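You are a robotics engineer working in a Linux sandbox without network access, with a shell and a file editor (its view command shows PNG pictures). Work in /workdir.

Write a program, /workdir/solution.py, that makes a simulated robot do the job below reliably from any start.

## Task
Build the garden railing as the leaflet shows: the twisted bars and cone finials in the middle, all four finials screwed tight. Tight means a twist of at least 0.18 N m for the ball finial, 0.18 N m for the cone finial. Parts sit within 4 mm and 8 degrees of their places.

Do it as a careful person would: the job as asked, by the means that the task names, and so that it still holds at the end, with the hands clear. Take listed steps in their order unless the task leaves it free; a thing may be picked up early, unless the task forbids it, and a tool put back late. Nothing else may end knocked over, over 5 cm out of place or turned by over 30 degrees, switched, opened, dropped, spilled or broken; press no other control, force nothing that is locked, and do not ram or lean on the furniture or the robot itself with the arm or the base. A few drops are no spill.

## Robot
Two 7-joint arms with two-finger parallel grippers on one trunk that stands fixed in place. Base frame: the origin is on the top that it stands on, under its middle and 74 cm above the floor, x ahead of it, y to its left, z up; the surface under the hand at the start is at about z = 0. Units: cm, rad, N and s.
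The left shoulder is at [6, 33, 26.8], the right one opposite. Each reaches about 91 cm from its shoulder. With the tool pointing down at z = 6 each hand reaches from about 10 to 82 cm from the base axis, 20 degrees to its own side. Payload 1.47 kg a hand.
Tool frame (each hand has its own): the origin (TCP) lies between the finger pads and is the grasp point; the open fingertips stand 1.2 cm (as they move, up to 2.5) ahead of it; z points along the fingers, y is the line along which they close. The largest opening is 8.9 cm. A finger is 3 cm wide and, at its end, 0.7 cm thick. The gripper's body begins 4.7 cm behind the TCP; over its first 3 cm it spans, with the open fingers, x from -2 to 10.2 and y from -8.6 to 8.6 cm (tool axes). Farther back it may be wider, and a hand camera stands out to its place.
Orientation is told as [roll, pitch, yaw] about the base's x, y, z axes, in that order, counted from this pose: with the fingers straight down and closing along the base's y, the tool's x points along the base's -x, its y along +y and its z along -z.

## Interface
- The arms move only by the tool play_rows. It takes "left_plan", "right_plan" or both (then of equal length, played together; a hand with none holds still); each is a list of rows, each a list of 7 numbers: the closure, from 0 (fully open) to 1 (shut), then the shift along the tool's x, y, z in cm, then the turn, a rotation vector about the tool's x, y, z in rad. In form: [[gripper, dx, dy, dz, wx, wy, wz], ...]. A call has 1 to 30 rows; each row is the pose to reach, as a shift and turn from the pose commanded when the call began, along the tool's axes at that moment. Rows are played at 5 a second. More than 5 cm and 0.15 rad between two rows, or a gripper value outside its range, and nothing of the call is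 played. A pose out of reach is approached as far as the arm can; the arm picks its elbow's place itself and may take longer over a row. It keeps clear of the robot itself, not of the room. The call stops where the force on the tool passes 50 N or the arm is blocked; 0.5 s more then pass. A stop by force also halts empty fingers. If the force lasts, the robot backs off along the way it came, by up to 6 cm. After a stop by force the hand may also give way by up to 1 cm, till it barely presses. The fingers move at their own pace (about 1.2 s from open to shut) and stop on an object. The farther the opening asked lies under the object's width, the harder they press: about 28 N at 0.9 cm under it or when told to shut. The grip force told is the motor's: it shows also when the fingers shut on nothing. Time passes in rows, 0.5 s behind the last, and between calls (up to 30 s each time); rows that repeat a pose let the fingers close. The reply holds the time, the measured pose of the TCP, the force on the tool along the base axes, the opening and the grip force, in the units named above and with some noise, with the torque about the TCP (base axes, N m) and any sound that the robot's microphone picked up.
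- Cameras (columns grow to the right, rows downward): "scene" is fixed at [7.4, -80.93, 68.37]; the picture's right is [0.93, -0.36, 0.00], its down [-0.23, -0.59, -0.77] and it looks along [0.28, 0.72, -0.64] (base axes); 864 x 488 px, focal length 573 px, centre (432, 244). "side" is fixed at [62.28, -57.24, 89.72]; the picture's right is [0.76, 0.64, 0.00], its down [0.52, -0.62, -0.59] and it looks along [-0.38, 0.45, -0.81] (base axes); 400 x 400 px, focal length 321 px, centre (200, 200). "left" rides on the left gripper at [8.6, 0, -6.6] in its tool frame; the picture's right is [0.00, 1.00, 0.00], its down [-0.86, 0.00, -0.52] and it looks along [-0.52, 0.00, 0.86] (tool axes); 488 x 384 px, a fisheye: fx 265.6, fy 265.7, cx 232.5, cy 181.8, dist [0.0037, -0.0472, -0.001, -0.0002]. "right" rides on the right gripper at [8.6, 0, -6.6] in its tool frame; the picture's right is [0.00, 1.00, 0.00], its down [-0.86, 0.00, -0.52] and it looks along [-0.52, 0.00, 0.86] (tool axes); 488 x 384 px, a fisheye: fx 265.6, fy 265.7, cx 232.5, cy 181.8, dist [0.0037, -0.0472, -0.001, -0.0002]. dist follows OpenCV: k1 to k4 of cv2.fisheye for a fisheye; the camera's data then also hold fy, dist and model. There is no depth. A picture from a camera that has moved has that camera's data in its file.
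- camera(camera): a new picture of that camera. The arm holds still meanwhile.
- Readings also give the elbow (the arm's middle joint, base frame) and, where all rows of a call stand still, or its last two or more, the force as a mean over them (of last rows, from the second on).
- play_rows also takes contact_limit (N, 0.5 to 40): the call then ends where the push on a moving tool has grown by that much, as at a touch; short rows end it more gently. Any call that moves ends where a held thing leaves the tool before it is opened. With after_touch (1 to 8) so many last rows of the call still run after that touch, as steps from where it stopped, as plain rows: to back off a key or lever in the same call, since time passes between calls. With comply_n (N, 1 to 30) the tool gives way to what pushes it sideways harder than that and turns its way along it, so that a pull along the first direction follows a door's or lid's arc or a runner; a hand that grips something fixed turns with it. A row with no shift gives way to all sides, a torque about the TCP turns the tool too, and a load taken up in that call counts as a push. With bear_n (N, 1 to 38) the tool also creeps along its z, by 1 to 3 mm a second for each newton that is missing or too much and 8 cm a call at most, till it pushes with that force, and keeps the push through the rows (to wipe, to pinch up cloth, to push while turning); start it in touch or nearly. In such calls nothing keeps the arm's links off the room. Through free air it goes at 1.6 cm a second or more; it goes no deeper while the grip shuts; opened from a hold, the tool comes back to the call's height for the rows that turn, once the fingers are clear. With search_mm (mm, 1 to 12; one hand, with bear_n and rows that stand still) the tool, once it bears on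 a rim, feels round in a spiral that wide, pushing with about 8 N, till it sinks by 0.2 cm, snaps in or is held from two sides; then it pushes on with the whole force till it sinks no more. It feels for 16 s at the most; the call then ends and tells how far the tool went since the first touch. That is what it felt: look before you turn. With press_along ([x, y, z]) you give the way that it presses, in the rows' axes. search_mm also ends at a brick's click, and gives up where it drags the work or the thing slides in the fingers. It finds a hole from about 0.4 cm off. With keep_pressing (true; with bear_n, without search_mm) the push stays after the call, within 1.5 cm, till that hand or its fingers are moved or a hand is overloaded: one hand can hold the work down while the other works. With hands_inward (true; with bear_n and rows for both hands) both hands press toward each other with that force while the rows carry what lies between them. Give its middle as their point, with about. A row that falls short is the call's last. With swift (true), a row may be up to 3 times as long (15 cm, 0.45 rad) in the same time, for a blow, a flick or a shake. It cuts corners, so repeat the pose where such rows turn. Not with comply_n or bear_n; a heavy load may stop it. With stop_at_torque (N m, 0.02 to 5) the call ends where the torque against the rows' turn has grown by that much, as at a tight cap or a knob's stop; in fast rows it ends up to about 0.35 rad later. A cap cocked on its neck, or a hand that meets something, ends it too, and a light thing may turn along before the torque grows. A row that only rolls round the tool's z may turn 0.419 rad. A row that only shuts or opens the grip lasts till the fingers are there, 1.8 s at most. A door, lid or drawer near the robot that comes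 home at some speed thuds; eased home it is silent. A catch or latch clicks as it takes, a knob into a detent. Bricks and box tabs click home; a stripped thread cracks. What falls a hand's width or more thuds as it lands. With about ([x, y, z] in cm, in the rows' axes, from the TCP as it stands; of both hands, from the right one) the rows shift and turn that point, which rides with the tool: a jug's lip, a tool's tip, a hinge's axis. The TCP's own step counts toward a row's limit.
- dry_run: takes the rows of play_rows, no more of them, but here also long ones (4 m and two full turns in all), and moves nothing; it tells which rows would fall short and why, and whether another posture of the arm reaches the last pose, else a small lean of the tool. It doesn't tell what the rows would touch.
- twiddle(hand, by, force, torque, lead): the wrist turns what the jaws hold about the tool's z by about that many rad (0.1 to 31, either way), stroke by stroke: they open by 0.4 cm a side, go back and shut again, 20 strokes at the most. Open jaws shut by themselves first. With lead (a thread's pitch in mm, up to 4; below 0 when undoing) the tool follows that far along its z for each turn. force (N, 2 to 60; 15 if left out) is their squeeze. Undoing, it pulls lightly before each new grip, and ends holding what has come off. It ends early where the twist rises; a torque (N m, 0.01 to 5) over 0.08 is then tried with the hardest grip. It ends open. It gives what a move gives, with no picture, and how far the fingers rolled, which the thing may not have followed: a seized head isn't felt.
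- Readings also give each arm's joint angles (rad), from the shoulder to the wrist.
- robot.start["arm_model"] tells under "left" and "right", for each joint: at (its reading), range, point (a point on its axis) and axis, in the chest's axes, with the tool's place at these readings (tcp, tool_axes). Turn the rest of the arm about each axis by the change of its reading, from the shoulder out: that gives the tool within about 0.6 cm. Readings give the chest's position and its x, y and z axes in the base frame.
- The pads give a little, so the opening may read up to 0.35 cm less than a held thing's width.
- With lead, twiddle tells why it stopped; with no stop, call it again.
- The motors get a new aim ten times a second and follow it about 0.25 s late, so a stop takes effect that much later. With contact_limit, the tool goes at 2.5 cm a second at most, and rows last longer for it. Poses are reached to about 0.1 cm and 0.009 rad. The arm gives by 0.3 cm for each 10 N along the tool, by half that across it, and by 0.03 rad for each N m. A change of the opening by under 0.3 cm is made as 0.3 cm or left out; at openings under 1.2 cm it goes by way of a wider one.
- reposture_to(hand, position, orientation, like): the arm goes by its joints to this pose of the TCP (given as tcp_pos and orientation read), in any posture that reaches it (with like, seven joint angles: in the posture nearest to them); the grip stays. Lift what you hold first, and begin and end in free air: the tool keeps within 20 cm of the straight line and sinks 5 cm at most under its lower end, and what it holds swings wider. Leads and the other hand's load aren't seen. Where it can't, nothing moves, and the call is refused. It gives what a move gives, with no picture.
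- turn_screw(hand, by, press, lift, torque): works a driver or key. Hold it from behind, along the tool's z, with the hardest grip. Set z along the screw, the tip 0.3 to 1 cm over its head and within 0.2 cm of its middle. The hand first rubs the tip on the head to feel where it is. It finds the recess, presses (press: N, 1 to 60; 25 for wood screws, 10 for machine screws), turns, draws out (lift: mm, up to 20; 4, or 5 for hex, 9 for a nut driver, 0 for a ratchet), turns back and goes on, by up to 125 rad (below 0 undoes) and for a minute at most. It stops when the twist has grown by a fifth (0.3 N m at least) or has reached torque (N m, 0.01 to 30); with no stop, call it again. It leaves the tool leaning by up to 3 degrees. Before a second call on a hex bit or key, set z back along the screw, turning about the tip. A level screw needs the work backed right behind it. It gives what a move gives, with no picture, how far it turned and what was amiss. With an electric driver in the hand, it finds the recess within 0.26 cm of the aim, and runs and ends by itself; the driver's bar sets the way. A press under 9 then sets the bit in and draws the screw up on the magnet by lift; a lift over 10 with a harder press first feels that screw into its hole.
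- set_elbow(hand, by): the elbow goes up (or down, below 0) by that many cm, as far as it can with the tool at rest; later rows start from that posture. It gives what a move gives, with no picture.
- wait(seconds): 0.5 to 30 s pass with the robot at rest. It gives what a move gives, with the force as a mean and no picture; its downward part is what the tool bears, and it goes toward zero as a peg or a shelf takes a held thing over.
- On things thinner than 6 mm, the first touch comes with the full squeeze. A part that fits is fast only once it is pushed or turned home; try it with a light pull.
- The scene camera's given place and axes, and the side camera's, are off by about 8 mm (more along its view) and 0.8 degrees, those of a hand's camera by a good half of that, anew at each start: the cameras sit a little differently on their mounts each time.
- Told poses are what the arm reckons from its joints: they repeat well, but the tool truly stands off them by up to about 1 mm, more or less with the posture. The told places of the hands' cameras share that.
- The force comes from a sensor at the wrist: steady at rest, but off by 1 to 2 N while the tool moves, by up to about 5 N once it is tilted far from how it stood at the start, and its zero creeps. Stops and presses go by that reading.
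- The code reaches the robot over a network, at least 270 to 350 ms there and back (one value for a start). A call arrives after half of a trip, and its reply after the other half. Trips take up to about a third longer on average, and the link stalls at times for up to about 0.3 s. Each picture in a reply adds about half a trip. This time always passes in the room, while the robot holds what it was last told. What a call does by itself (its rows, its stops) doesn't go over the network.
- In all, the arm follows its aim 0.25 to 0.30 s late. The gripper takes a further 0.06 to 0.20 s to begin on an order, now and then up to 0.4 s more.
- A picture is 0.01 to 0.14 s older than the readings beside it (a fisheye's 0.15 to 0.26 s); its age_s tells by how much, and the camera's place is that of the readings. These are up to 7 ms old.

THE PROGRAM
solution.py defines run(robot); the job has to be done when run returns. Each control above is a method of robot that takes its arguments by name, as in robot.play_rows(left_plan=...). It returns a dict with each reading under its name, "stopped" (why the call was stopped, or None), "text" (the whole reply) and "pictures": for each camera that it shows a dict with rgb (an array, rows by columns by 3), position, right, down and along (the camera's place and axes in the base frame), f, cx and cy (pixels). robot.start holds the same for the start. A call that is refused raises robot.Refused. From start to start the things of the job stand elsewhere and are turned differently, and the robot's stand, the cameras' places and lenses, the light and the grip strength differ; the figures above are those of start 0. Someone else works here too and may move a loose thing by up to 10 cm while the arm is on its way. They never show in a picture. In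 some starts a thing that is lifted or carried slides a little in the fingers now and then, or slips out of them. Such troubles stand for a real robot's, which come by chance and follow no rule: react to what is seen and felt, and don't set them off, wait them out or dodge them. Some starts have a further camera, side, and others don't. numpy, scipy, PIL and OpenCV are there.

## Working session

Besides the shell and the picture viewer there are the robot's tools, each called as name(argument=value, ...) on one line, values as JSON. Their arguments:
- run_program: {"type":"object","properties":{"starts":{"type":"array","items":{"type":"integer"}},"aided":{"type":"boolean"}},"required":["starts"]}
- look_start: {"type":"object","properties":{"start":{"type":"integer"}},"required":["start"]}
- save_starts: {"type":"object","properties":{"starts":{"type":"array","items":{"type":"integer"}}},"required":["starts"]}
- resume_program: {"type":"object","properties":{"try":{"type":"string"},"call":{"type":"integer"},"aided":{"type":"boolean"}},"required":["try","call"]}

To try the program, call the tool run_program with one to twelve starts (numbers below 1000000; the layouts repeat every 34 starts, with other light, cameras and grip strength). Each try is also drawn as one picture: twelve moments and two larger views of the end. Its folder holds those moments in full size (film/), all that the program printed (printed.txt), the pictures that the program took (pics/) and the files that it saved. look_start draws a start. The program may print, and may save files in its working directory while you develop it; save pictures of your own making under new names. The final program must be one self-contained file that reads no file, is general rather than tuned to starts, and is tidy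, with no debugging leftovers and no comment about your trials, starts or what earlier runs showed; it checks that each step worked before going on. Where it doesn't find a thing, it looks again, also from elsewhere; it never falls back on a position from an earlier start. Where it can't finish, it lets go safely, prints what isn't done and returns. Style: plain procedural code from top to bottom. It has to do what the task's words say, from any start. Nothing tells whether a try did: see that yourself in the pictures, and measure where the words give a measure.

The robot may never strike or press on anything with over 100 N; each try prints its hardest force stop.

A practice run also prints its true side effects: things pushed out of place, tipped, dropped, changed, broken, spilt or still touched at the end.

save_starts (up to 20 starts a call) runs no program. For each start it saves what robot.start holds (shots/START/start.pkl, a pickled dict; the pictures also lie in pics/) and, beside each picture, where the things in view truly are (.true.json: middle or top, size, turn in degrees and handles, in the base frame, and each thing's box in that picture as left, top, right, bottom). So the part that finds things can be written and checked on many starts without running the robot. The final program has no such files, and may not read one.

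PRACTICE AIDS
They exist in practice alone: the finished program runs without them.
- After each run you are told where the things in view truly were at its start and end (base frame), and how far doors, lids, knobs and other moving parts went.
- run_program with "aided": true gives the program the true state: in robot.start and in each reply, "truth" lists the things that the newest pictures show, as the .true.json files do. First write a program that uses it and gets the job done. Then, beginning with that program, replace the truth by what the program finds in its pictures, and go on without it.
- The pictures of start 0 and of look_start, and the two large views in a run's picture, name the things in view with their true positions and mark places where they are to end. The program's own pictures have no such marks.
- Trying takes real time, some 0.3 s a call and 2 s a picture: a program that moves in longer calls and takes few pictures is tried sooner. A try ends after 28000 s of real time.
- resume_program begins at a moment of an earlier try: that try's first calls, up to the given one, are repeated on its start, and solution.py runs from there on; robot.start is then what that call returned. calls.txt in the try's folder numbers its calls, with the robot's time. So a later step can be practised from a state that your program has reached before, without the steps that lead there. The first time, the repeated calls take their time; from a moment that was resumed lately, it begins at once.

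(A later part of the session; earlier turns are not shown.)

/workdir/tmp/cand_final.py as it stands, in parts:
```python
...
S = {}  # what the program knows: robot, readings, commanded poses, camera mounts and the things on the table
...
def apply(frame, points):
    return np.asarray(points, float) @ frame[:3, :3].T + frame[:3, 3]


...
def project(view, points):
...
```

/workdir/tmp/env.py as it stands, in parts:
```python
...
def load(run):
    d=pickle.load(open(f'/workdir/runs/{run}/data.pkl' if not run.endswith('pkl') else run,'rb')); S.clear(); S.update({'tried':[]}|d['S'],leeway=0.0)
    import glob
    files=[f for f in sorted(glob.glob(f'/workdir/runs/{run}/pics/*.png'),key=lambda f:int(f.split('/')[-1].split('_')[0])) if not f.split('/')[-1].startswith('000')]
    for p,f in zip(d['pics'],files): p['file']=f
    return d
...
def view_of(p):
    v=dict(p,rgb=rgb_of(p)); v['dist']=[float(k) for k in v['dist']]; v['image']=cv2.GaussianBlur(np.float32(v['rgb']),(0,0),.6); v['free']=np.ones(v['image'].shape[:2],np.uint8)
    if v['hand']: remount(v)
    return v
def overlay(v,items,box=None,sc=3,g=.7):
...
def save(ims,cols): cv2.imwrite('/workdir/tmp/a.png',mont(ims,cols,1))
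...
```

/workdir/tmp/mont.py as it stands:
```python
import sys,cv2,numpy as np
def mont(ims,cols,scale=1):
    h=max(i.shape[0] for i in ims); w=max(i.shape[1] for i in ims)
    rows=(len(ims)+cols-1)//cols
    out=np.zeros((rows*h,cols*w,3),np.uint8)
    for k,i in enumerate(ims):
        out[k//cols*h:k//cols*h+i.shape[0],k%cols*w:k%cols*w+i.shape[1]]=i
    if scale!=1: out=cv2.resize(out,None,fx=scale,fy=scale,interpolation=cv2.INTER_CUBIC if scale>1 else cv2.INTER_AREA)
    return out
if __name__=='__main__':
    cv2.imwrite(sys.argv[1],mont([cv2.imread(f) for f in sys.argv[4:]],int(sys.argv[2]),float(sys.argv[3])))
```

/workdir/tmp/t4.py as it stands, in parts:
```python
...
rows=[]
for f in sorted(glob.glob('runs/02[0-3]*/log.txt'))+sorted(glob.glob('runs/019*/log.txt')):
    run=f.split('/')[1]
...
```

```bash
cd /workdir; grep -H "\] twist \[" runs/0{16,17,18,19,20,21,22,23,25}*/log.txt | sed 's/runs\///; s/\/log.txt//' | cut -c1-110; cat tmp/env.py; cat tmp/pics.py; cat tmp/ed.py; ls runs/025_start414 runs/025_start414/pics | head -60
```

```text
016_start170:[104 p22] twist [-0.326  0.158 -0.075  0.094]
016_start175:[258 p37] twist [ 0.077 -0.014 -0.011 -0.042]
016_start176:[120 p20] twist [ 0.013 -0.1   -0.035 -0.185]
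016_start180:[111 p22] twist [ 0.12  -0.098  0.011 -0.338]
016_start187:[107 p22] twist [-0.158  0.19  -0.205  0.277]
016_start192:[105 p19] twist [ 0.136 -0.021  0.144 -0.297]
016_start195:[115 p19] twist [ 0.185 -0.023  0.09  -0.198]
016_start201:[120 p22] twist [-0.    -0.066  0.114 -0.247]
017_start204:[111 p22] twist [-0.349  0.061 -0.084  0.179]
017_start205:[110 p22] twist [-0.474  0.1   -0.005  0.032]
017_start206:[111 p22] twist [-0.185  0.097 -0.101  0.22 ]
017_start207:[103 p21] twist [-0.205  0.084 -0.201  0.193]
017_start208:[111 p21] twist [ 0.143 -0.042  0.103 -0.428]
017_start209:[114 p22] twist [ 0.107 -0.106  0.082 -0.244]
017_start210:[124 p20] twist [ 0.145 -0.017 -0.029 -0.203]
017_start211:[106 p18] twist [-0.193  0.029 -0.106  0.125]
017_start212:[111 p22] twist [ 0.085 -0.017  0.095 -0.355]
017_start215:[121 p22] twist [ 0.137 -0.077  0.102 -0.11 ]
018_start216:[124 p22] twist [ 0.106 -0.056  0.096 -0.338]
018_start217:[113 p22] twist [-0.339  0.123 -0.017  0.23 ]
018_start218:[110 p22] twist [ 0.154 -0.271  0.184 -0.369]
018_start219:[111 p22] twist [-0.154  0.101 -0.228  0.262]
018_start220:[120 p22] twist [-0.237  0.103 -0.292  0.129]
018_start221:[116 p22] twist [-0.256  0.054 -0.1    0.161]
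018_start222:[112 p21] twist [-0.199  0.099 -0.062  0.125]
018_start223:[113 p22] twist [-0.272  0.152 -0.083  0.161]
018_start224:[128 p22] twist [ 0.118 -0.056  0.016 -0.309]
018_start225:[116 p22] twist [-0.296  0.086 -0.233  0.108]
019_start1043:[107 p19] twist [-0.267  0.144 -0.235  0.198]
019_start1044:[118 p22] twist [ 0.125 -0.193 -0.006 -0.109]
019_start239:[116 p22] twist [-0.398  0.13  -0.005  0.088]
019_start240:[121 p22] twist [-0.259 -0.001 -0.132  0.133]
019_start241:[120 p21] twist [-0.127  0.076 -0.1    0.155]
019_start242:[118 p21] twist [ 0.075 -0.041  0.104 -0.36 ]
019_start245:[118 p18] twist [-0.312  0.016 -0.057  0.024]
019_start246:[122 p22] twist [ 0.141 -0.026  0.098 -0.445]
019_start247:[113 p22] twist [-0.232  0.329 -0.267  0.211]
019_start249:[131 p22] twist [ 0.066 -0.035  0.047 -0.268]
020_start260:[125 p19] twist [ 0.15  -0.04   0.115 -0.353]
020_start261:[124 p19] twist [-0.205  0.171 -0.175  0.152]
020_start263:[136 p19] twist [ 0.178 -0.18   0.143 -0.242]
020_start264:[129 p22] twist [ 0.201 -0.081  0.104 -0.137]
020_start265:[128 p21] twist [ 0.088 -0.092  0.021 -0.278]
020_start266:[113 p22] twist [ 0.136 -0.101  0.097 -0.437]
020_start267:[136 p20] twist [-0.028  0.08  -0.079  0.151]
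020_start268:[116 p21] twist [-0.345  0.142 -0.13   0.153]
020_start269:[144 p22] twist [ 0.116 -0.064  0.039 -0.45 ]
021_start277:[117 p22] twist [ 0.157 -0.108  0.063 -0.244]
021_start282:[122 p22] twist [ 0.208 -0.082  0.085 -0.054]
021_start284:[136 p22] twist [ 0.123 -0.085  0.077 -0.301]
021_start285:[123 p22] twist [-0.446  0.055 -0.102  0.054]
021_start286:[127 p22] twist [ 0.239 -0.38   0.293 -0.313]
021_start293:[130 p22] twist [-0.153  0.101 -0.091  0.196]
021_start296:[134 p22] twist [ 0.186 -0.187  0.018 -0.08 ]
021_start303:[127 p22] twist [ 0.117 -0.059  0.108 -0.404]
021_start304:[130 p22] twist [ 0.204 -0.218  0.209 -0.147]
021_start305:[132 p22] twist [ 0.256 -0.139  0.2   -0.156]
022_start306:[117 p22] twist [-0.191  0.12  -0.132  0.227]
022_start309:[126 p21] twist [-0.215  0.095 -0.25   0.149]
022_start312:[119 p20] twist [ 0.082 -0.034  0.036 -0.157]
022_start316:[123 p22] twist [ 0.101 -0.03   0.091 -0.365]
022_start321:[125 p22] twist [-0.237  0.174 -0.21   0.209]
022_start322:[143 p22] twist [-0.197  0.118 -0.243  0.196]
022_start323:[122 p22] twist [-0.299  0.085 -0.199  0.138]
022_start324:[121 p21] twist [-0.197  0.14  -0.016  0.19 ]
022_start325:[127 p22] twist [-0.415  0.071 -0.142  0.125]
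022_start326:[135 p22] twist [ 0.152 -0.088  0.04  -0.319]
023_start341:[119 p22] twist [-0.494  0.097  0.03   0.054]
023_start342:[120 p22] twist [-0.291  0.061 -0.102  0.162]
023_start344:[121 p21] twist [ 0.299 -0.03   0.083 -0.335]
023_start347:[120 p18] twist [-0.204 -0.005 -0.231  0.053]
023_start348:[136 p22] twist [ 0.103 -0.086  0.063 -0.406]
023_start349:[109 p22] twist [-0.414  0.147 -0.342  0.159]
023_start351:[144 p22] twist [ 0.097 -0.12   0.143 -0.185]
023_start355:[122 p22] twist [-0.083  0.151 -0.174  0.324]
023_start356:[141 p22] twist [-0.243  0.122 -0.267  0.1  ]
023_start358:[114 p21] twist [-0.239  0.133 -0.11   0.132]
025_start410:[126 p22] twist [-0.255  0.019 -0.133  0.096]
025_start411:[115 p21] twist [-0.168  0.14  -0.174  0.246]
025_start412:[124 p21] twist [ 0.112 -0.007  0.061 -0.448]
025_start413:[126 p22] twist [ 0.149 -0.093  0.039 -0.253]
025_start414:[135 p20] twist [ 0.072  0.018 -0.023 -0.164]
025_start415:[142 p18] twist [-0.227  0.014 -0.124  0.047]
025_start416:[124 p22] twist [ 0.151 -0.077  0.05  -0.457]
025_start417:[122 p22] twist [-0.392  0.164 -0.441  0.092]
025_start418:[124 p22] twist [ 0.114 -0.133  0.031 -0.392]
025_start419:[152 p22] twist [ 0.166 -0.089  0.214 -0.194]
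import sys,pickle
sys.path.insert(0,'/workdir/tmp')
src=''.join(open(f'/workdir/dev/{n}').read() for n in open('/workdir/dev/parts.txt').read().split())
exec(src)
from mont import mont
def load(run):
    d=pickle.load(open(f'/workdir/runs/{run}/data.pkl' if not run.endswith('pkl') else run,'rb')); S.clear(); S.update({'tried':[]}|d['S'],leeway=0.0)
    import glob
    files=[f for f in sorted(glob.glob(f'/workdir/runs/{run}/pics/*.png'),key=lambda f:int(f.split('/')[-1].split('_')[0])) if not f.split('/')[-1].startswith('000')]
    for p,f in zip(d['pics'],files): p['file']=f
    return d
def rgb_of(p): return p['rgb'] if 'rgb' in p else cv2.imread(p['file'])[:,:,::-1].copy()
def view_of(p):
    v=dict(p,rgb=rgb_of(p)); v['dist']=[float(k) for k in v['dist']]; v['image']=cv2.GaussianBlur(np.float32(v['rgb']),(0,0),.6); v['free']=np.ones(v['image'].shape[:2],np.uint8)
    if v['hand']: remount(v)
    return v
def overlay(v,items,box=None,sc=3,g=.7):
    x0,y0,x1,y1=box or (0,0,v['rgb'].shape[1],v['rgb'].shape[0])
    im=np.uint8(255*(v['rgb'][y0:y1,x0:x1,::-1]/255.)**g); im=cv2.resize(im,None,fx=sc,fy=sc,interpolation=cv2.INTER_CUBIC)
    for it in items:
        if isinstance(it,np.ndarray): px=project(v,it)
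        else:
            m=outline(v,apply(it[1],it[0]['points']),it[0])
            if not m: continue
            px=m[3]
        for p in px:
            q=((p-(x0,y0)+.5)*sc-.5)
            if abs(q).max()<1e4: cv2.circle(im,(int(q[0]*16),int(q[1]*16)),16,(0,255,0),-1,cv2.LINE_AA,4)
    return im
def save(ims,cols): cv2.imwrite('/workdir/tmp/a.png',mont(ims,cols,1))
def truths(d):
    allt={}
    for T in [d['start'].get('truth',[])]+[p['truth'] or [] for p in d['pics']]:
        for t in T: allt[t['name'],tuple(np.round(np.array(t['centre'])/2)) if t['name'] not in ('foot rail','railing leaflet','bar block','rail rest') else 0]=t
    out=[]
    for t in allt.values():
        if not any(u['name']==t['name'] and norm(np.array(u['centre'])-t['centre'])<1 for u in out): out.append(t)
    return out
SURVEY=[136,137,138,139,140,141,142,144,145,153,157,158]
KIND={'foot rail':'foot','plain bar':'plain','twisted bar':'twisted','copper knuckle':'knuckle','straight rail':'straight','scrolled rail':'scrolled','ball finial':'ball','cone finial':'cone','bar block':'block','rail rest':'rest','railing leaflet':'leaflet'}
HALF={'foot':2.3,'plain':9.5,'twisted':9.5,'knuckle':1.5,'straight':.4,'scrolled':1.6,'ball':1.95,'cone':2.75,'block':2,'rest':.6,'leaflet':13.3}
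LOG=[]
def debug(*a): LOG.append(a)
def compare(things,T):
    out=[]
    for t in things:
        grp=[g for g in (RAILS,BARS,('knuckle',),FINIALS) if t['kind'] in g]
        if not grp: continue
        C=[u for u in T if KIND[u['name']] in grp[0]]
        if not C: out.append(t['kind'][:3]+'?'); continue
        mid=apply(t['pose'],(0,0,HALF[t['kind']])); u=min(C,key=lambda u:norm(mid-u['centre']))
        e=mid-u['centre']; tl=np.degrees(lean(t['pose'])); dt=abs(tl-u['tilt'])
        if t['kind'] in('knuckle','straight'): dt=min(dt,abs(180-tl-u['tilt']))
        bad=norm(e)>.6 or dt>15 or KIND[u['name']]!=t['kind']
        out.append((bad,f"{'BAD ' if bad else ''}{t['kind'][:3]}{'/'+u['name'][:3] if KIND[u['name']]!=t['kind'] else ''} e{norm(e[:2]):.1f},{e[2]:.1f} t{tl:.0f}/{u['tilt']}"))
    return out
exec(open('/workdir/tmp/env.py').read())
import re
d=load(sys.argv[1]); ims=[]
box=tuple(map(int,sys.argv[5].split(','))) if len(sys.argv)>5 else (0,0,488,384); g=float(sys.argv[6]) if len(sys.argv)>6 else .8
sel=sys.argv[2]
for i,p in enumerate(d['pics']):
    if (i in eval(f'list(np.r_[{sel}])') if re.match(r'^[\d,:]+$',sel) else re.search(sel,p['label'])):
        im=np.uint8(255*(rgb_of(p)[box[1]:box[3],box[0]:box[2],::-1]/255.)**g); im=cv2.resize(im,None,fx=float(sys.argv[4]),fy=float(sys.argv[4]),interpolation=cv2.INTER_AREA if float(sys.argv[4])<1 else cv2.INTER_CUBIC)
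        cv2.putText(im,f"{i} {p['hand'][0]} {p['label']}",(3,14),0,.5,(0,0,255),1); ims.append(im)
save(ims,int(sys.argv[3]))
def sub(p, pairs):
    s=open(p).read()
    for a,b in pairs:
        assert s.count(a)==1,(p,a,s.count(a))
        s=s.replace(a,b)
    open(p,'w').write(s)
def between(p,a,b,new):
    s=open(p).read(); i=s.index(a); j=s.index(b,i); open(p,'w').write(s[:i]+new+s[j:])
P1,P2,P3,P4,P5=['/workdir/dev/'+n for n in ('p1_shapes.py','p2_motion.py','p3_vision.py','p4_find.py','p5_steps.py')]
runs/025_start414:
calls.txt
data.pkl
film
film.png
log.txt
pics
printed.txt
solution.py

runs/025_start414/pics:
000_left.json
000_left.png
000_right.json
000_right.png
000_scene.json
000_scene.png
000_side.json
000_side.png
006_left.json
006_left.png
009_left.json
009_left.png
011_left.json
011_left.png
014_left.json
014_left.png
019_right.json
019_right.png
021_right.json
021_right.png
024_right.json
024_right.png
026_right.json
026_right.png
029_right.json
029_right.png
031_right.json
031_right.png
034_right.json
034_right.png
042_right.json
042_right.png
047_right.json
047_right.png
050_right.json
050_right.png
055_left.json
055_left.png
058_left.json
058_left.png
060_left.json
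060_left.png
065_left.json
065_left.png
068_left.json
068_left.png
070_left.json
070_left.png
073_left.json
```

```bash
cd /workdir; cat dev/p3_vision.py; cat dev/hooks.py
```

```text
# ---------------------------------------------------------------- pictures and outline fits

def make_view(picture, hand=None):
    left, _, right = np.linalg.svd(np.array([picture["right"], picture["down"], picture["along"]], float).T)
    view = {key: np.asarray(picture[key]).tolist() for key in ("f", "fy", "cx", "cy", "dist") if key in picture}
    view.update(hand=hand, told=pose(picture["position"], left @ right))
    view["eye"] = view["told"]
    view["image"] = cv2.GaussianBlur(np.float32(picture["rgb"]), (0, 0), 0.6)
    view["free"] = np.ones(view["image"].shape[:2], np.uint8)
    if hand:
        view.update(tool=tool_now(hand), gap=gap_now(hand), joints={each: joints_now(each) for each in HANDS})
        remount(view)
    return view


def remount(view):
    """Applies the hand's camera correction and masks the gripper and the dark corners of the lens."""
    view["eye"] = nudged(view["told"], S["mount"][view["hand"]])
    rows, columns = np.indices(view["free"].shape)
    lit = np.hypot(columns - view["cx"], rows - view["cy"]) < 0.96 * view["f"]
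    gripper = [(shape([*finger_solids(view["gap"]), PALM]), view["tool"])]
    view["free"] = np.uint8(lit & ~covered(view, gripper, 5 if S["mount"][view["hand"]].any() else 31))


def look(hand):
    return make_view(S["robot"].camera(camera=hand)["pictures"][hand], hand)


def project(view, points):
    local = (points - view["eye"][:3, 3]) @ view["eye"][:3, :3]
    if "dist" in view:
        radius = np.maximum(np.hypot(local[..., 0], local[..., 1]), 1e-9)
        angle = np.arctan2(radius, local[..., 2])
        square, k = np.minimum(angle, 1.2) ** 2, view["dist"]
        scale = angle * (1 + square * (k[0] + square * (k[1] + square * (k[2] + square * k[3])))) / radius
    else:
        scale = 1 / np.maximum(local[..., 2], 1e-3)
    return np.stack([view["f"] * local[..., 0] * scale + view["cx"],
                     view.get("fy", view["f"]) * local[..., 1] * scale + view["cy"]], -1)


def rays(view, pixels):
    plane = (np.asarray(pixels, float) - (view["cx"], view["cy"])) / (view["f"], view.get("fy", view["f"]))
    radius = np.maximum(np.linalg.norm(plane, axis=-1), 1e-9)
    angle = np.arctan(radius)
    if "dist" in view:
        k = view["dist"]
        for _ in range(8):
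            square = np.minimum(angle, 1.2) ** 2
            angle = radius / (1 + square * (k[0] + square * (k[1] + square * (k[2] + square * k[3]))))
    local = np.concatenate([plane * (np.sin(angle) / radius)[..., None], np.cos(angle)[..., None]], -1)
    return local @ view["eye"][:3, :3].T


def sample(image, pixels):
    pixels = np.float32(np.clip(pixels, -1e4, 1e4))
    return cv2.remap(image, pixels[..., 0], pixels[..., 1], cv2.INTER_LINEAR, borderMode=cv2.BORDER_CONSTANT)


def hull(view, points, index):
    """The corners of a convex solid that make its outline, in order."""
    out = points[index] - view["eye"][:3, 3]
    ahead = out.mean(0) / norm(out.mean(0))
    if (out @ ahead).min() < 0.2 or ahead @ view["eye"][:3, 2] < 0.05:
        return None
    right = np.cross(view["eye"][:3, 1], ahead)
    flat = np.stack([out @ right, out @ np.cross(ahead, right)], 1) / (out @ ahead)[:, None]
    return index[cv2.convexHull(np.float32(flat * 1000), returnPoints=False).ravel()]


def silhouette(view, points, model, zoom=1, hulls=None):
    mask = np.zeros(np.array(view["free"].shape) * zoom, np.uint8)
    shares = np.linspace(0, 1, 7)[None, :-1, None]
    for corners in hulls or [hull(view, points, index) for index in model["solids"]]:
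        if corners is not None:
            line = points[corners][:, None] * (1 - shares) + points[np.roll(corners, -1)][:, None] * shares
            polygon = np.clip((project(view, line.reshape(-1, 3)) + 0.5) * zoom - 0.5, -1e4, 1e4)
            cv2.fillPoly(mask, [np.int32(np.round(polygon * 16))], 1, cv2.LINE_8, 4)
    return mask


def covered(view, parts, margin=5):
    """The picture's pixels on or next to the given (shape, pose) pairs."""
    mask = np.zeros_like(view["free"])
    for model, frame in parts:
        mask |= silhouette(view, apply(frame, model["points"]), model)
    return cv2.dilate(mask, np.ones((margin, margin), np.uint8)) > 0


def without(view, parts):
    return dict(view, free=np.uint8((view["free"] > 0) & ~covered(view, parts)))


def stations(view, points, loop, step):
    """Evenly spaced places round a loop of corners: (corner, next corner, share, pixel, outward normal)."""
    after = np.roll(loop, -1)
    lengths = np.clip(np.linalg.norm(project(view, points[loop]) - project(view, points[after]), axis=1), 1e-6, 600)
    ends = np.r_[0, np.cumsum(lengths)]
    marks = np.arange(step / 2, ends[-1], step)
    k = np.searchsorted(ends, marks) - 1
    first, second, share = loop[k], after[k], ((marks - ends[k]) / lengths[k])[:, None]
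    places = points[first] + (points[second] - points[first]) * share
    pixels = project(view, places)
    tangent = project(view, places + (points[second] - points[first]) * 1e-3) - pixels
    return first, second, share, pixels, tangent[:, ::-1] * (1, -1) / np.maximum(np.hypot(*tangent.T), 1e-12)[:, None]


def within(polygon, pixels, margin):
    return np.array([cv2.pointPolygonTest(polygon, tuple(map(float, pixel)), True) > margin for pixel in pixels], bool)


def outline(view, points, model, step=2.5):
    """Stations on the visible outline and hole rims, each with the colour that rises outward across its edge."""
    hulls = [hull(view, points, index) for index in model["solids"]]
    pieces = [stations(view, points, corners, step) for corners in hulls if corners is not None]
    if not sum(len(piece[0]) for piece in pieces):
        return None
    marks = [np.concatenate(field) for field in zip(*pieces)]
    outside = marks[3][:, None] + marks[4][:, None] * np.array([[1.2], [3.0]])
    seen = sample(silhouette(view, points, model, 2, hulls), outside * 2 + 0.5).max(1) == 0
    pieces = [(*marks, model["colours"][marks[0]] * seen[:, None])]
    for rim, deep in model["holes"]:
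        mouth = np.float32(project(view, points[rim]))
        if cv2.contourArea(mouth, True) > -8:
            continue
        marks, sign = stations(view, points, rim[::-1], step * 0.6), 1
        if deep is not None:
            sign = np.where(within(np.float32(project(view, points[deep])), marks[3], 0), -1, 1)[:, None]
            below = stations(view, points, deep[::-1], step * 0.6)
            pieces.append((*below, -model["colours"][below[0]] * within(mouth, below[3], 1)[:, None]))
        pieces.append((*marks, model["colours"][marks[0]] * sign))
    marks = [np.concatenate(field) for field in zip(*pieces)]
    flanks = marks[3][:, None] + marks[4][:, None] * np.array([[-2.0], [3.0]])
    seen = marks[5].any(1) & (sample(view["free"], flanks).min(1) > 0)
    return [field[seen] for field in marks] if seen.any() else None


def edge_offsets(view, pixels, normal, colours, reach):
    """How far along each normal the picture's edge lies, and how clear it is (0 to 1)."""
    offsets = np.arange(-reach - 2, reach + 2.01, 0.5)
    profile = sample(view["image"], pixels[:, None] + normal[:, None] * offsets[:, None])
    warmth = (profile[..., 0] - profile[..., 2]) / (profile[..., 0] + profile[..., 2] + 12)
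    warmer = np.clip((warmth[:, 6:] - warmth[:, :-6]) / 0.08, 0, 1)
    rise, offsets = profile[:, 4:-2] - profile[:, 2:-4], offsets[3:-3]
    slope = (np.einsum("nkc,nc->nk", rise, colours[:, :3])
             + np.linalg.norm(rise, axis=2) * (colours[:, 3:4] + colours[:, 4:] * warmer))
    peaks = (slope[:, 1:-1] >= slope[:, 2:]) & (slope[:, 1:-1] >= slope[:, :-2])
    score = slope[:, 1:-1] * np.exp(-0.5 * (offsets[1:-1] / reach) ** 2) * peaks
    k, rows = score.argmax(1) + 1, np.arange(len(score))
    before, peak, after = slope[rows, k - 1], slope[rows, k], slope[rows, k + 1]
    fine = np.clip(0.5 * (before - after) / np.minimum(before - 2 * peak + after, -1e-6), -1, 1)
    return offsets[k] + 0.5 * fine, np.clip(peak / 10, 0, 1) * (score.max(1) > 2.5)


def fit(arrange, spread, reaches=(8, 5, 3, 2, 2), swell=1e-5):
    """Finds the numbers x for which arrange(x), a list of (view, shape, pose), matches the pictures' edges.

    spread says how far each number may be from zero, swell by how many pixels the outline may show wider or narrower.
    Returns x and the share of the outline that lies on edges.
    """
    spread = np.r_[spread, swell]
    x, quality = np.zeros(len(spread)), 0.0
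    for reach in reaches:
        found = []
        for k, (view, model, frame) in enumerate(arrange(x[:-1])):
            marks = outline(view, apply(frame, model["points"]), model)
            if marks:
                first, second, share, pixels, normal, colours = marks
                offset, weight = edge_offsets(view, pixels, normal, colours, reach)
                own = model["points"][first] * (1 - share) + model["points"][second] * share
                outer = first <= model["solids"][-1][-1]
                found.append((k, own, normal, (pixels * normal).sum(1) + offset, outer, weight))
        if sum(len(entry[1]) for entry in found) < 8:
            return x[:-1], 0.0

        def misses(numbers):
            scene = arrange(numbers[:-1])
            return np.concatenate([(project(scene[k][0], apply(scene[k][2], own)) * normal).sum(1)
                                   + numbers[-1] * outer - edge for k, own, normal, edge, outer, _ in found])

        clear, miss = np.concatenate([entry[5] for entry in found]), misses(x)
        jacobian = np.stack([(misses(x + unit * 1e-4) - miss) / 1e-4 for unit in np.eye(len(x))], 1)
        step = np.zeros(len(x))
        for width in (reach, reach / 2, reach / 3, reach / 4, reach / 4):
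            weight = clear / (1 + ((miss + jacobian @ step) / width) ** 2) ** 2
            step = -np.linalg.solve(jacobian.T @ (jacobian * weight[:, None]) + np.diag(spread ** -2),
                                    jacobian.T @ (weight * miss) + x / spread ** 2)
        x += step
        quality = float(np.mean((abs(miss + jacobian @ step) < 0.9) & (clear > 0)))
    return x[:-1], quality


def fit_pose(views, model, guess, spread, reaches=(8, 5, 3, 2, 2), about=None):
    """Fits a thing that stands still; spread is along and round the axes of the pose about (its own, if left out)."""
    about = guess if about is None else about
    own = inverse(about) @ guess
    x, quality = fit(lambda x: [(view, model, nudged(about, x) @ own) for view in views],
                     np.maximum(spread, 1e-5), reaches, model["swell"])
    return nudged(about, x) @ own, quality


def facing(point, distance, yaw, pitch=0.0, roll=0.0, right=0.0, down=-0.1):
    """The tool pose from which the camera sees the point at this distance and at this place in its picture."""
    tool = tool_pose((0, 0, 0), yaw, pitch, roll)
    eye = tool @ LENS
    direction = eye[:3, :3] @ (np.tan(right), np.tan(down), 1)
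    return shifted(tool, point - direction / norm(direction) * distance - eye[:3, 3])


# DEV-BEGIN
import pickle, time
DEV = {"log": [], "pics": [], "t0": time.time(), "label": ""}
np.set_printoptions(precision=3, suppress=True, linewidth=200)
def debug(*a):
    with open("log.txt", "a") as f: print(f"[{S['reply']['clock']:.0f} p{len(DEV['pics'])}]", *a, file=f)
class Spy:
    def __init__(s, r): s.r = r; s.Refused = r.Refused; s.start = r.start
    def __getattr__(s, n):
        def f(**k):
            try: rep = getattr(s.r, n)(**k)
            except s.Refused as e:
                DEV["log"].append({"call": n, "args": k, "refused": str(e)}); raise
            DEV["log"].append({a: b for a, b in rep.items() if a != "pictures"} | {"call": n, "args": k})
            if "truth" in rep: DEV["truth"] = rep["truth"]
            if n == "camera" and len(DEV["pics"]) % 20 == 19: dev_save(False)
            return rep
        return f
_look = look
def look(hand):
    v = _look(hand)
    DEV["pics"].append({k: x for k, x in v.items() if k not in ("image", "free", "rgb", "tints")} | {"joints": {h: joints_now(h) for h in HANDS}, "mount": S["mount"][hand].copy(), "label": DEV["label"], "call": len(DEV["log"]), "truth": DEV.get("truth")})
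    return v
def debug_move(hand, r, short):
    if short or (r["stopped"] and "force on the tool changed" not in r["stopped"]) or "sound" in r["text"] or "heard" in r["text"]: say("MOVE", hand)
def say(tag,h):
    r=S['reply']; debug(tag,r[h+'_tcp_pos'],r[h+'_orientation'],'F',r[h+'_contact_force'],'gap',r[h+'_finger_gap'],*[l[:150] for l in r['text'].split('\n') if not l.startswith(('clock','left_','right_','chest')) and 'force on the tool changed' not in l and 'allow a turn' not in l])
def tr(name, near):
    T=[t for t in DEV.get('truth') or [] if name in t['name']]
    if T:
        t=min(T,key=lambda t:norm(np.array(t['centre'])-near)); debug('   TRUE',t['name'],t['centre'],t['foot_top_z'],t['yaw'],t['tilt'])
def dev_count():
    DEV["n"] = DEV.get("n", 0) + 1
    if DEV["n"] > 14: raise Stuck("dev limit")
def label(t): DEV["label"] = t
def dev_save(end=True):
    pickle.dump({"log": DEV["log"], "pics": DEV["pics"], "start": {k: v for k, v in S["robot"].start.items() if k != "pictures"}, "S": {k: v for k, v in S.items() if k not in ("robot", "views")}}, open("data.pkl", "wb"))
    if end: print("real time", round(time.time() - DEV["t0"]), "cpu", round(time.process_time()), "MB", __import__("resource").getrusage(0).ru_maxrss // 1024)
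# DEV-END
```

```bash
cd /workdir; cat dev/p1_shapes.py
```

```text
"""Builds the garden railing of the leaflet with two arms and their hand cameras.

Order of work: twisted bars, plain bars, straight rail, knuckles, scrolled rail, cone finials, ball finials.
Every part is located by fitting its outline to pictures, measured again in the fingers, and checked in its place.
Lengths are in cm, angles in rad. A pose is a 4 x 4 matrix in the base frame.
"""
from itertools import permutations, product

import cv2
import numpy as np
from scipy.ndimage import map_coordinates
from scipy.spatial.transform import Rotation

HANDS = ("left", "right")
S = {}  # what the program knows: robot, readings, commanded poses, camera mounts and the things on the table


class Stuck(Exception):
    """A step cannot be done."""


class Astray(Exception):
    """A thing is not where it was thought to be, or a move did not go as planned."""


# ---------------------------------------------------------------- poses

UP = np.array([0.0, 0.0, 1.0])
DOWNWARD = np.diag([-1.0, 1.0, -1.0])


def turn(vector):
    return cv2.Rodrigues(np.asarray(vector, float))[0]


def turn_vector(matrix):
    return Rotation.from_matrix(matrix).as_rotvec()


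def pose(place=(0, 0, 0), axes=None):
    result = np.eye(4)
    result[:3, 3] = place
    if axes is not None:
        result[:3, :3] = axes
    return result


def flat_pose(x, y, z, yaw):
    return pose((x, y, z), turn((0, 0, yaw)))


def tool_pose(place, yaw, pitch=0.0, roll=0.0):
    return pose(place, turn((0, 0, yaw)) @ turn((0, pitch, 0)) @ turn((roll, 0, 0)) @ DOWNWARD)


def inverse(frame):
    return np.linalg.inv(frame)


def apply(frame, points):
    return np.asarray(points, float) @ frame[:3, :3].T + frame[:3, 3]


def shifted(frame, by):
    return pose(frame[:3, 3] + by, frame[:3, :3])


def raised(frame, by):
    return shifted(frame, UP * by)


def nudged(frame, six):
    """The frame, shifted along and turned about its own axes."""
    return frame @ pose(six[:3], turn(six[3:6]))


def between(first, second, share):
    step = turn_vector(first[:3, :3].T @ second[:3, :3])
    return pose(first[:3, 3] * (1 - share) + second[:3, 3] * share, first[:3, :3] @ turn(step * share))


def apart(first, second):
    """Distance and angle between two poses."""
    return norm(first[:3, 3] - second[:3, 3]), norm(turn_vector(first[:3, :3].T @ second[:3, :3]))


def norm(vector):
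    return float(np.linalg.norm(vector))


def wrap(angle, period=2 * np.pi):
    return (angle + period / 2) % period - period / 2


def spins(count):
    return np.arange(count) * 2 * np.pi / count


def heading(vector):
    return float(np.arctan2(vector[1], vector[0]))


def lean(frame):
    return float(np.arccos(np.clip(frame[2, 2], -1, 1)))


# ---------------------------------------------------------------- shapes of the parts

SOCKET_X = (-12.0, -4.0, 4.0, 12.0)
SOCKET_TOP, SOCKET_FLOOR = 4.6, 1.2
BAR_BODY, BAR_LENGTH, PIN_RADIUS = 13.5, 19.0, 0.4
RAIL_THICK, KNUCKLE_HIGH = 0.8, 3.0
BLOCK_X, BLOCK_TOP, BLOCK_FLOOR = (-7.5, -2.5, 2.5, 7.5), 4.0, 0.8
LEAFLET_SIDE = [(-9.5, 0.1), (9.1, 26.5), (9.3, 26.3)]
SCROLL = [(13.9, 0), (14.7, 0.2), (15.3, 0.75), (15.6, 1.6), (15.45, 2.4), (14.95, 2.95), (14.3, 3.17), (13.7, 2.95),
          (13.3, 2.45), (13.2, 2)]
# Edge colours weigh the rise of R, G and B from a part to the wood round it, any change, and a change to a warmer hue.
IRON, COPPER, BRASS = (1, 0.3, -0.3, 0, 0), (-0.7, 1.2, 0.8, 0, 0), (0, -0.25, 1.6, 0, 0)
GLOSS, STEEL, MIRROR, HOLE = (0.2, 0.06, -0.06, 0, 0.48), (0, 0, 0, 1, 0), (0, 0, 0, 0, 0), (0.6, 0.7, 0.7, 0, 0)
BARS, RAILS, FINIALS = ("twisted", "plain"), ("straight", "scrolled"), ("cone", "ball")
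PROFILES = {  # (radius, height) from the foot up
    "knuckle": [(0.91, 0), (1.12, 0.5), (1.28, 1), (1.35, 1.5), (1.28, 2), (1.12, 2.5), (0.91, 3)],
    "ball": [(1.15, 0), (1.15, 0.3), (0.72, 0.92), (0.7, 1.2), (0.88, 1.5), (1.13, 1.8), (1.31, 2.2), (1.35, 2.55),
             (1.28, 3), (1.11, 3.3), (0.86, 3.6), (0.52, 3.8), (0.1, 3.9)],
    "cone": [(1.15, 0), (1.15, 0.3), (0.72, 0.9), (0.71, 1.2), (0.92, 1.5), (1.18, 1.8), (1.29, 2.1), (1.27, 2.4),
             (1.08, 3), (0.9, 3.5), (0.13, 5.5)],
}


def rectangle(half_x, half_y, x=0.0, y=0.0):
    return [(x - half_x, y - half_y), (x + half_x, y - half_y), (x + half_x, y + half_y), (x - half_x, y + half_y)]


def circle(radius, count=24, x=0.0, y=0.0):
    return [(x + radius * np.cos(a), y + radius * np.sin(a)) for a in np.arange(count) * 2 * np.pi / count]


def level(polygon, z):
    return np.array([[x, y, z] for x, y in polygon], float)


def prism(polygon, low, high):
    return np.vstack([level(polygon, low), level(polygon, high)])


def lathed(profile):
    return [np.vstack([level(circle(a[0]), a[1]), level(circle(b[0]), b[1])]) for a, b in zip(profile, profile[1:])]


def shape(solids, holes=(), colours=None, rim_colour=HOLE):
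    """Convex solids with their edge colours, and holes as (rim, lower rim or None)."""
    pieces = [*solids, *[rim for hole in holes for rim in hole if rim is not None]]
    ends = np.cumsum([0] + [len(piece) for piece in pieces])
    index = iter(np.arange(a, b) for a, b in zip(ends, ends[1:]))
    colours = list(colours or [IRON] * len(solids)) + [rim_colour] * (len(pieces) - len(solids))
    return {"points": np.vstack(pieces), "swell": 1e-5, "solids": [next(index) for _ in solids],
            "holes": [[None if rim is None else next(index) for rim in hole] for hole in holes],
            "colours": np.repeat(np.float32(colours), np.diff(ends), axis=0)}


def joined(parts):
    """One shape from (shape, pose) pairs, without their holes."""
    return shape([apply(frame, model["points"][index]) for model, frame in parts for index in model["solids"]], (),
                 [model["colours"][index[0]] for model, _ in parts for index in model["solids"]])


def make_shapes():
    feet = [prism([(x - 1.48, -5), (x, -6.77), (x + 1.48, -5), (x + 1.48, 5), (x, 6.77), (x - 1.48, 5)], 0, 0.9)
            for x in (-14.04, 14.04)]
    sockets = [prism(rectangle(1.3, 1.3, x), 2.6, SOCKET_TOP) for x in SOCKET_X]
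    rail_holes = [(level(circle(0.48, 16, x), RAIL_THICK), level(circle(0.48, 16, x), 0)) for x in SOCKET_X]
    scrolls = [prism(SCROLL, -1.2, 1.2)[:, [0, 2, 1]] * (side, 1, 1) for side in (1, -1)]
    square = rectangle(0.6, 0.6)
    rings = [level(rectangle(0.53, 0.53), 4.2 + k / 2) @ turn((0, 0, k * np.pi / 8)).T for k in range(17)]
    twist = [prism(square, 0, 4.2), prism(square, 12.2, BAR_BODY), *[np.vstack(pair) for pair in zip(rings, rings[1:])]]
    pin = [prism(circle(PIN_RADIUS, 16), BAR_BODY, BAR_LENGTH - 1),
           prism(circle(PIN_RADIUS, 20), BAR_LENGTH - 1, BAR_LENGTH)]
    plate, pad = rectangle(1.59, 0.315, 0, 4.845), rectangle(1.37, 0.046, 0, 4.483)
    finger = [prism(plate, -0.38, 0.92), prism(pad, -0.33, 0.97),
              np.vstack([prism(pad, -3, -0.33), prism(rectangle(1.9, 0.6, 0, 4.845), -3, -0.39)])]
    shapes = {
        "open fingers": shape([piece * (1, side, 1) for piece in finger for side in (1, -1)], (),
                              [IRON] * 4 + [MIRROR] * 2),
        "foot": shape([prism(rectangle(16, 1.6), 0.9, 2.6), *feet, *sockets],
                      [(level(rectangle(0.68, 0.68, x), SOCKET_TOP), None) for x in SOCKET_X]),
        "plain": shape([prism(square, 0, BAR_BODY), *pin], (), [IRON, MIRROR, STEEL]),
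        "twisted": shape([*twist, *pin], (), [IRON] * len(twist) + [MIRROR, STEEL]),
        "straight": shape([prism(rectangle(13.8, 1.2), 0, RAIL_THICK)], rail_holes, [GLOSS]),
        "scrolled": shape([prism(rectangle(13.9, 1.2), 0, RAIL_THICK), *scrolls], rail_holes, [GLOSS] * 3),
        "bar end": shape([prism(rectangle(0.57, 0.57), *span) for span in ((0, 3), (3, BAR_BODY))], (), [IRON, MIRROR]),
        "pin": shape(pin, [(level(circle(PIN_RADIUS, 20), BAR_LENGTH), None)], [MIRROR, STEEL], STEEL),
        "block": shape([prism(rectangle(10.5, 3.75), 0, BLOCK_TOP)], (), [STEEL]),
        "leaflet": shape([np.array([(x, y, z) for x in (-21, 21) for y, z in LEAFLET_SIDE])], (), [STEEL]),
    }
    for kind, profile in PROFILES.items():
        holes = [(level(circle(0.46), KNUCKLE_HIGH), None), (level(circle(0.46), 0)[::-1], None)] * (kind == "knuckle")
        shapes[kind] = shape(lathed(profile), holes, [COPPER if kind == "knuckle" else BRASS] * (len(profile) - 1))
        shapes[kind]["swell"] = 1.0
    return shapes


SHAPES = make_shapes()
COUNTS = {"twisted": 2, "plain": 2, "straight": 1, "scrolled": 1, "knuckle": 4, "cone": 2, "ball": 2}
MIDDLES = {"foot": 0, "block": 0, "leaflet": 0, "twisted": 8, "plain": 8, "straight": 0.4, "scrolled": 0.4,
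           "knuckle": 1.5, "ball": 2, "cone": 2.1}
BOXES = {  # what the hands keep clear of: (middle, half sizes, rounding, and any roll) in the thing's own frame
    "foot": [((0, 0, 1.3), (16, 1.6, 1.3), 0), *[((x, 0, 0.45), (1.5, 6.6, 0.45), 0) for x in (-14, 14)],
             *[((x, 0, 3.6), (1.3, 1.3, 1), 0) for x in SOCKET_X]],
    **{kind: [((0, 0, 6.7), (0.1, 0.1, 6.1), 0.65), ((0, 0, 16), (0, 0, 2.65), 0.45)] for kind in BARS},
    "straight": [((0, 0, 0.4), (13.8, 1.2, 0.4), 0)],
    "scrolled": [((0, 0, 0.4), (14, 1.2, 0.4), 0), *[((x, 0, 1.6), (1.2, 1.2, 1.6), 0) for x in (-14.4, 14.4)]],
    "knuckle": [((0, 0, 1.5), (0, 0, 0.4), 1.35)],
    "ball": [((0, 0, 1.7), (0, 0, 0.9), 1.35)],
    "cone": [((0, 0, 1.6), (0, 0, 0.8), 1.3), ((0, 0, 4), (0, 0, 0.9), 0.7)],
    "block": [((0, 0, 2), (10.5, 3.75, 2), 0)],
    "rest": [((0, 0, 0.6), (8.6, 8.2, 0.6), 0)],
    "leaflet": [((0, 1.4, 12.2), (21.4, 16.2, 2), 0.15, 0.958), ((0, 5, 8), (21, 4.5, 8), 0.7)],
}


def tip_ahead(gap):
    """How far the fingertips stand ahead of the TCP at this opening."""
    return 5.5 * np.sqrt(1 - (gap / 11 - 0.16) ** 2) - 3.0


def finger_solids(gap):
    tip, inner = tip_ahead(gap), gap / 2
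    finger = [prism(rectangle(1.5, 0.35, 0, inner + 0.35), tip - 1.6, tip),
              prism(rectangle(1.5, 0.7, 0, inner + 0.7), tip - 4.5, tip - 1.6),
              np.vstack([level(rectangle(1.5, 1.0, 0, inner + 1.3), tip - 4.3),
                         level(rectangle(1.5, 2.0, 0, inner + 2.2), tip - 7.3)])]
    return [piece * (1, side, 1) for piece in finger for side in (1, -1)]


PALM = np.vstack([level(rectangle(2, 4.2), -4.7), level(rectangle(2.3, 5.2), -8), level(rectangle(3.7, 4.5), -13)])
```

```bash
cd /workdir; cat > tmp/u1.py <<'EOF'
exec(open('/workdir/tmp/env.py').read())
ims=[]
for run in sys.argv[1:]:
    d=load(run)
    for i,p in enumerate(d['pics']):
        if p['label']=='block' and i<40:
            v=view_of(p); b=S['block']['pose']
            c=project(v,apply(b,(0,0,11))); x0=int(np.clip(c[0]-130,0,488-260)); y0=int(np.clip(c[1]-90,0,384-180))
            im=overlay(v,[],(x0,y0,x0+260,y0+180),3,.6); cv2.putText(im,f"{run} {i}",(3,14),0,.5,(0,0,255),1); ims.append(im)
save(ims,2)
EOF
python3 tmp/u1.py 025_start414 017_start210 023_start341
```

```text
(no output)
```

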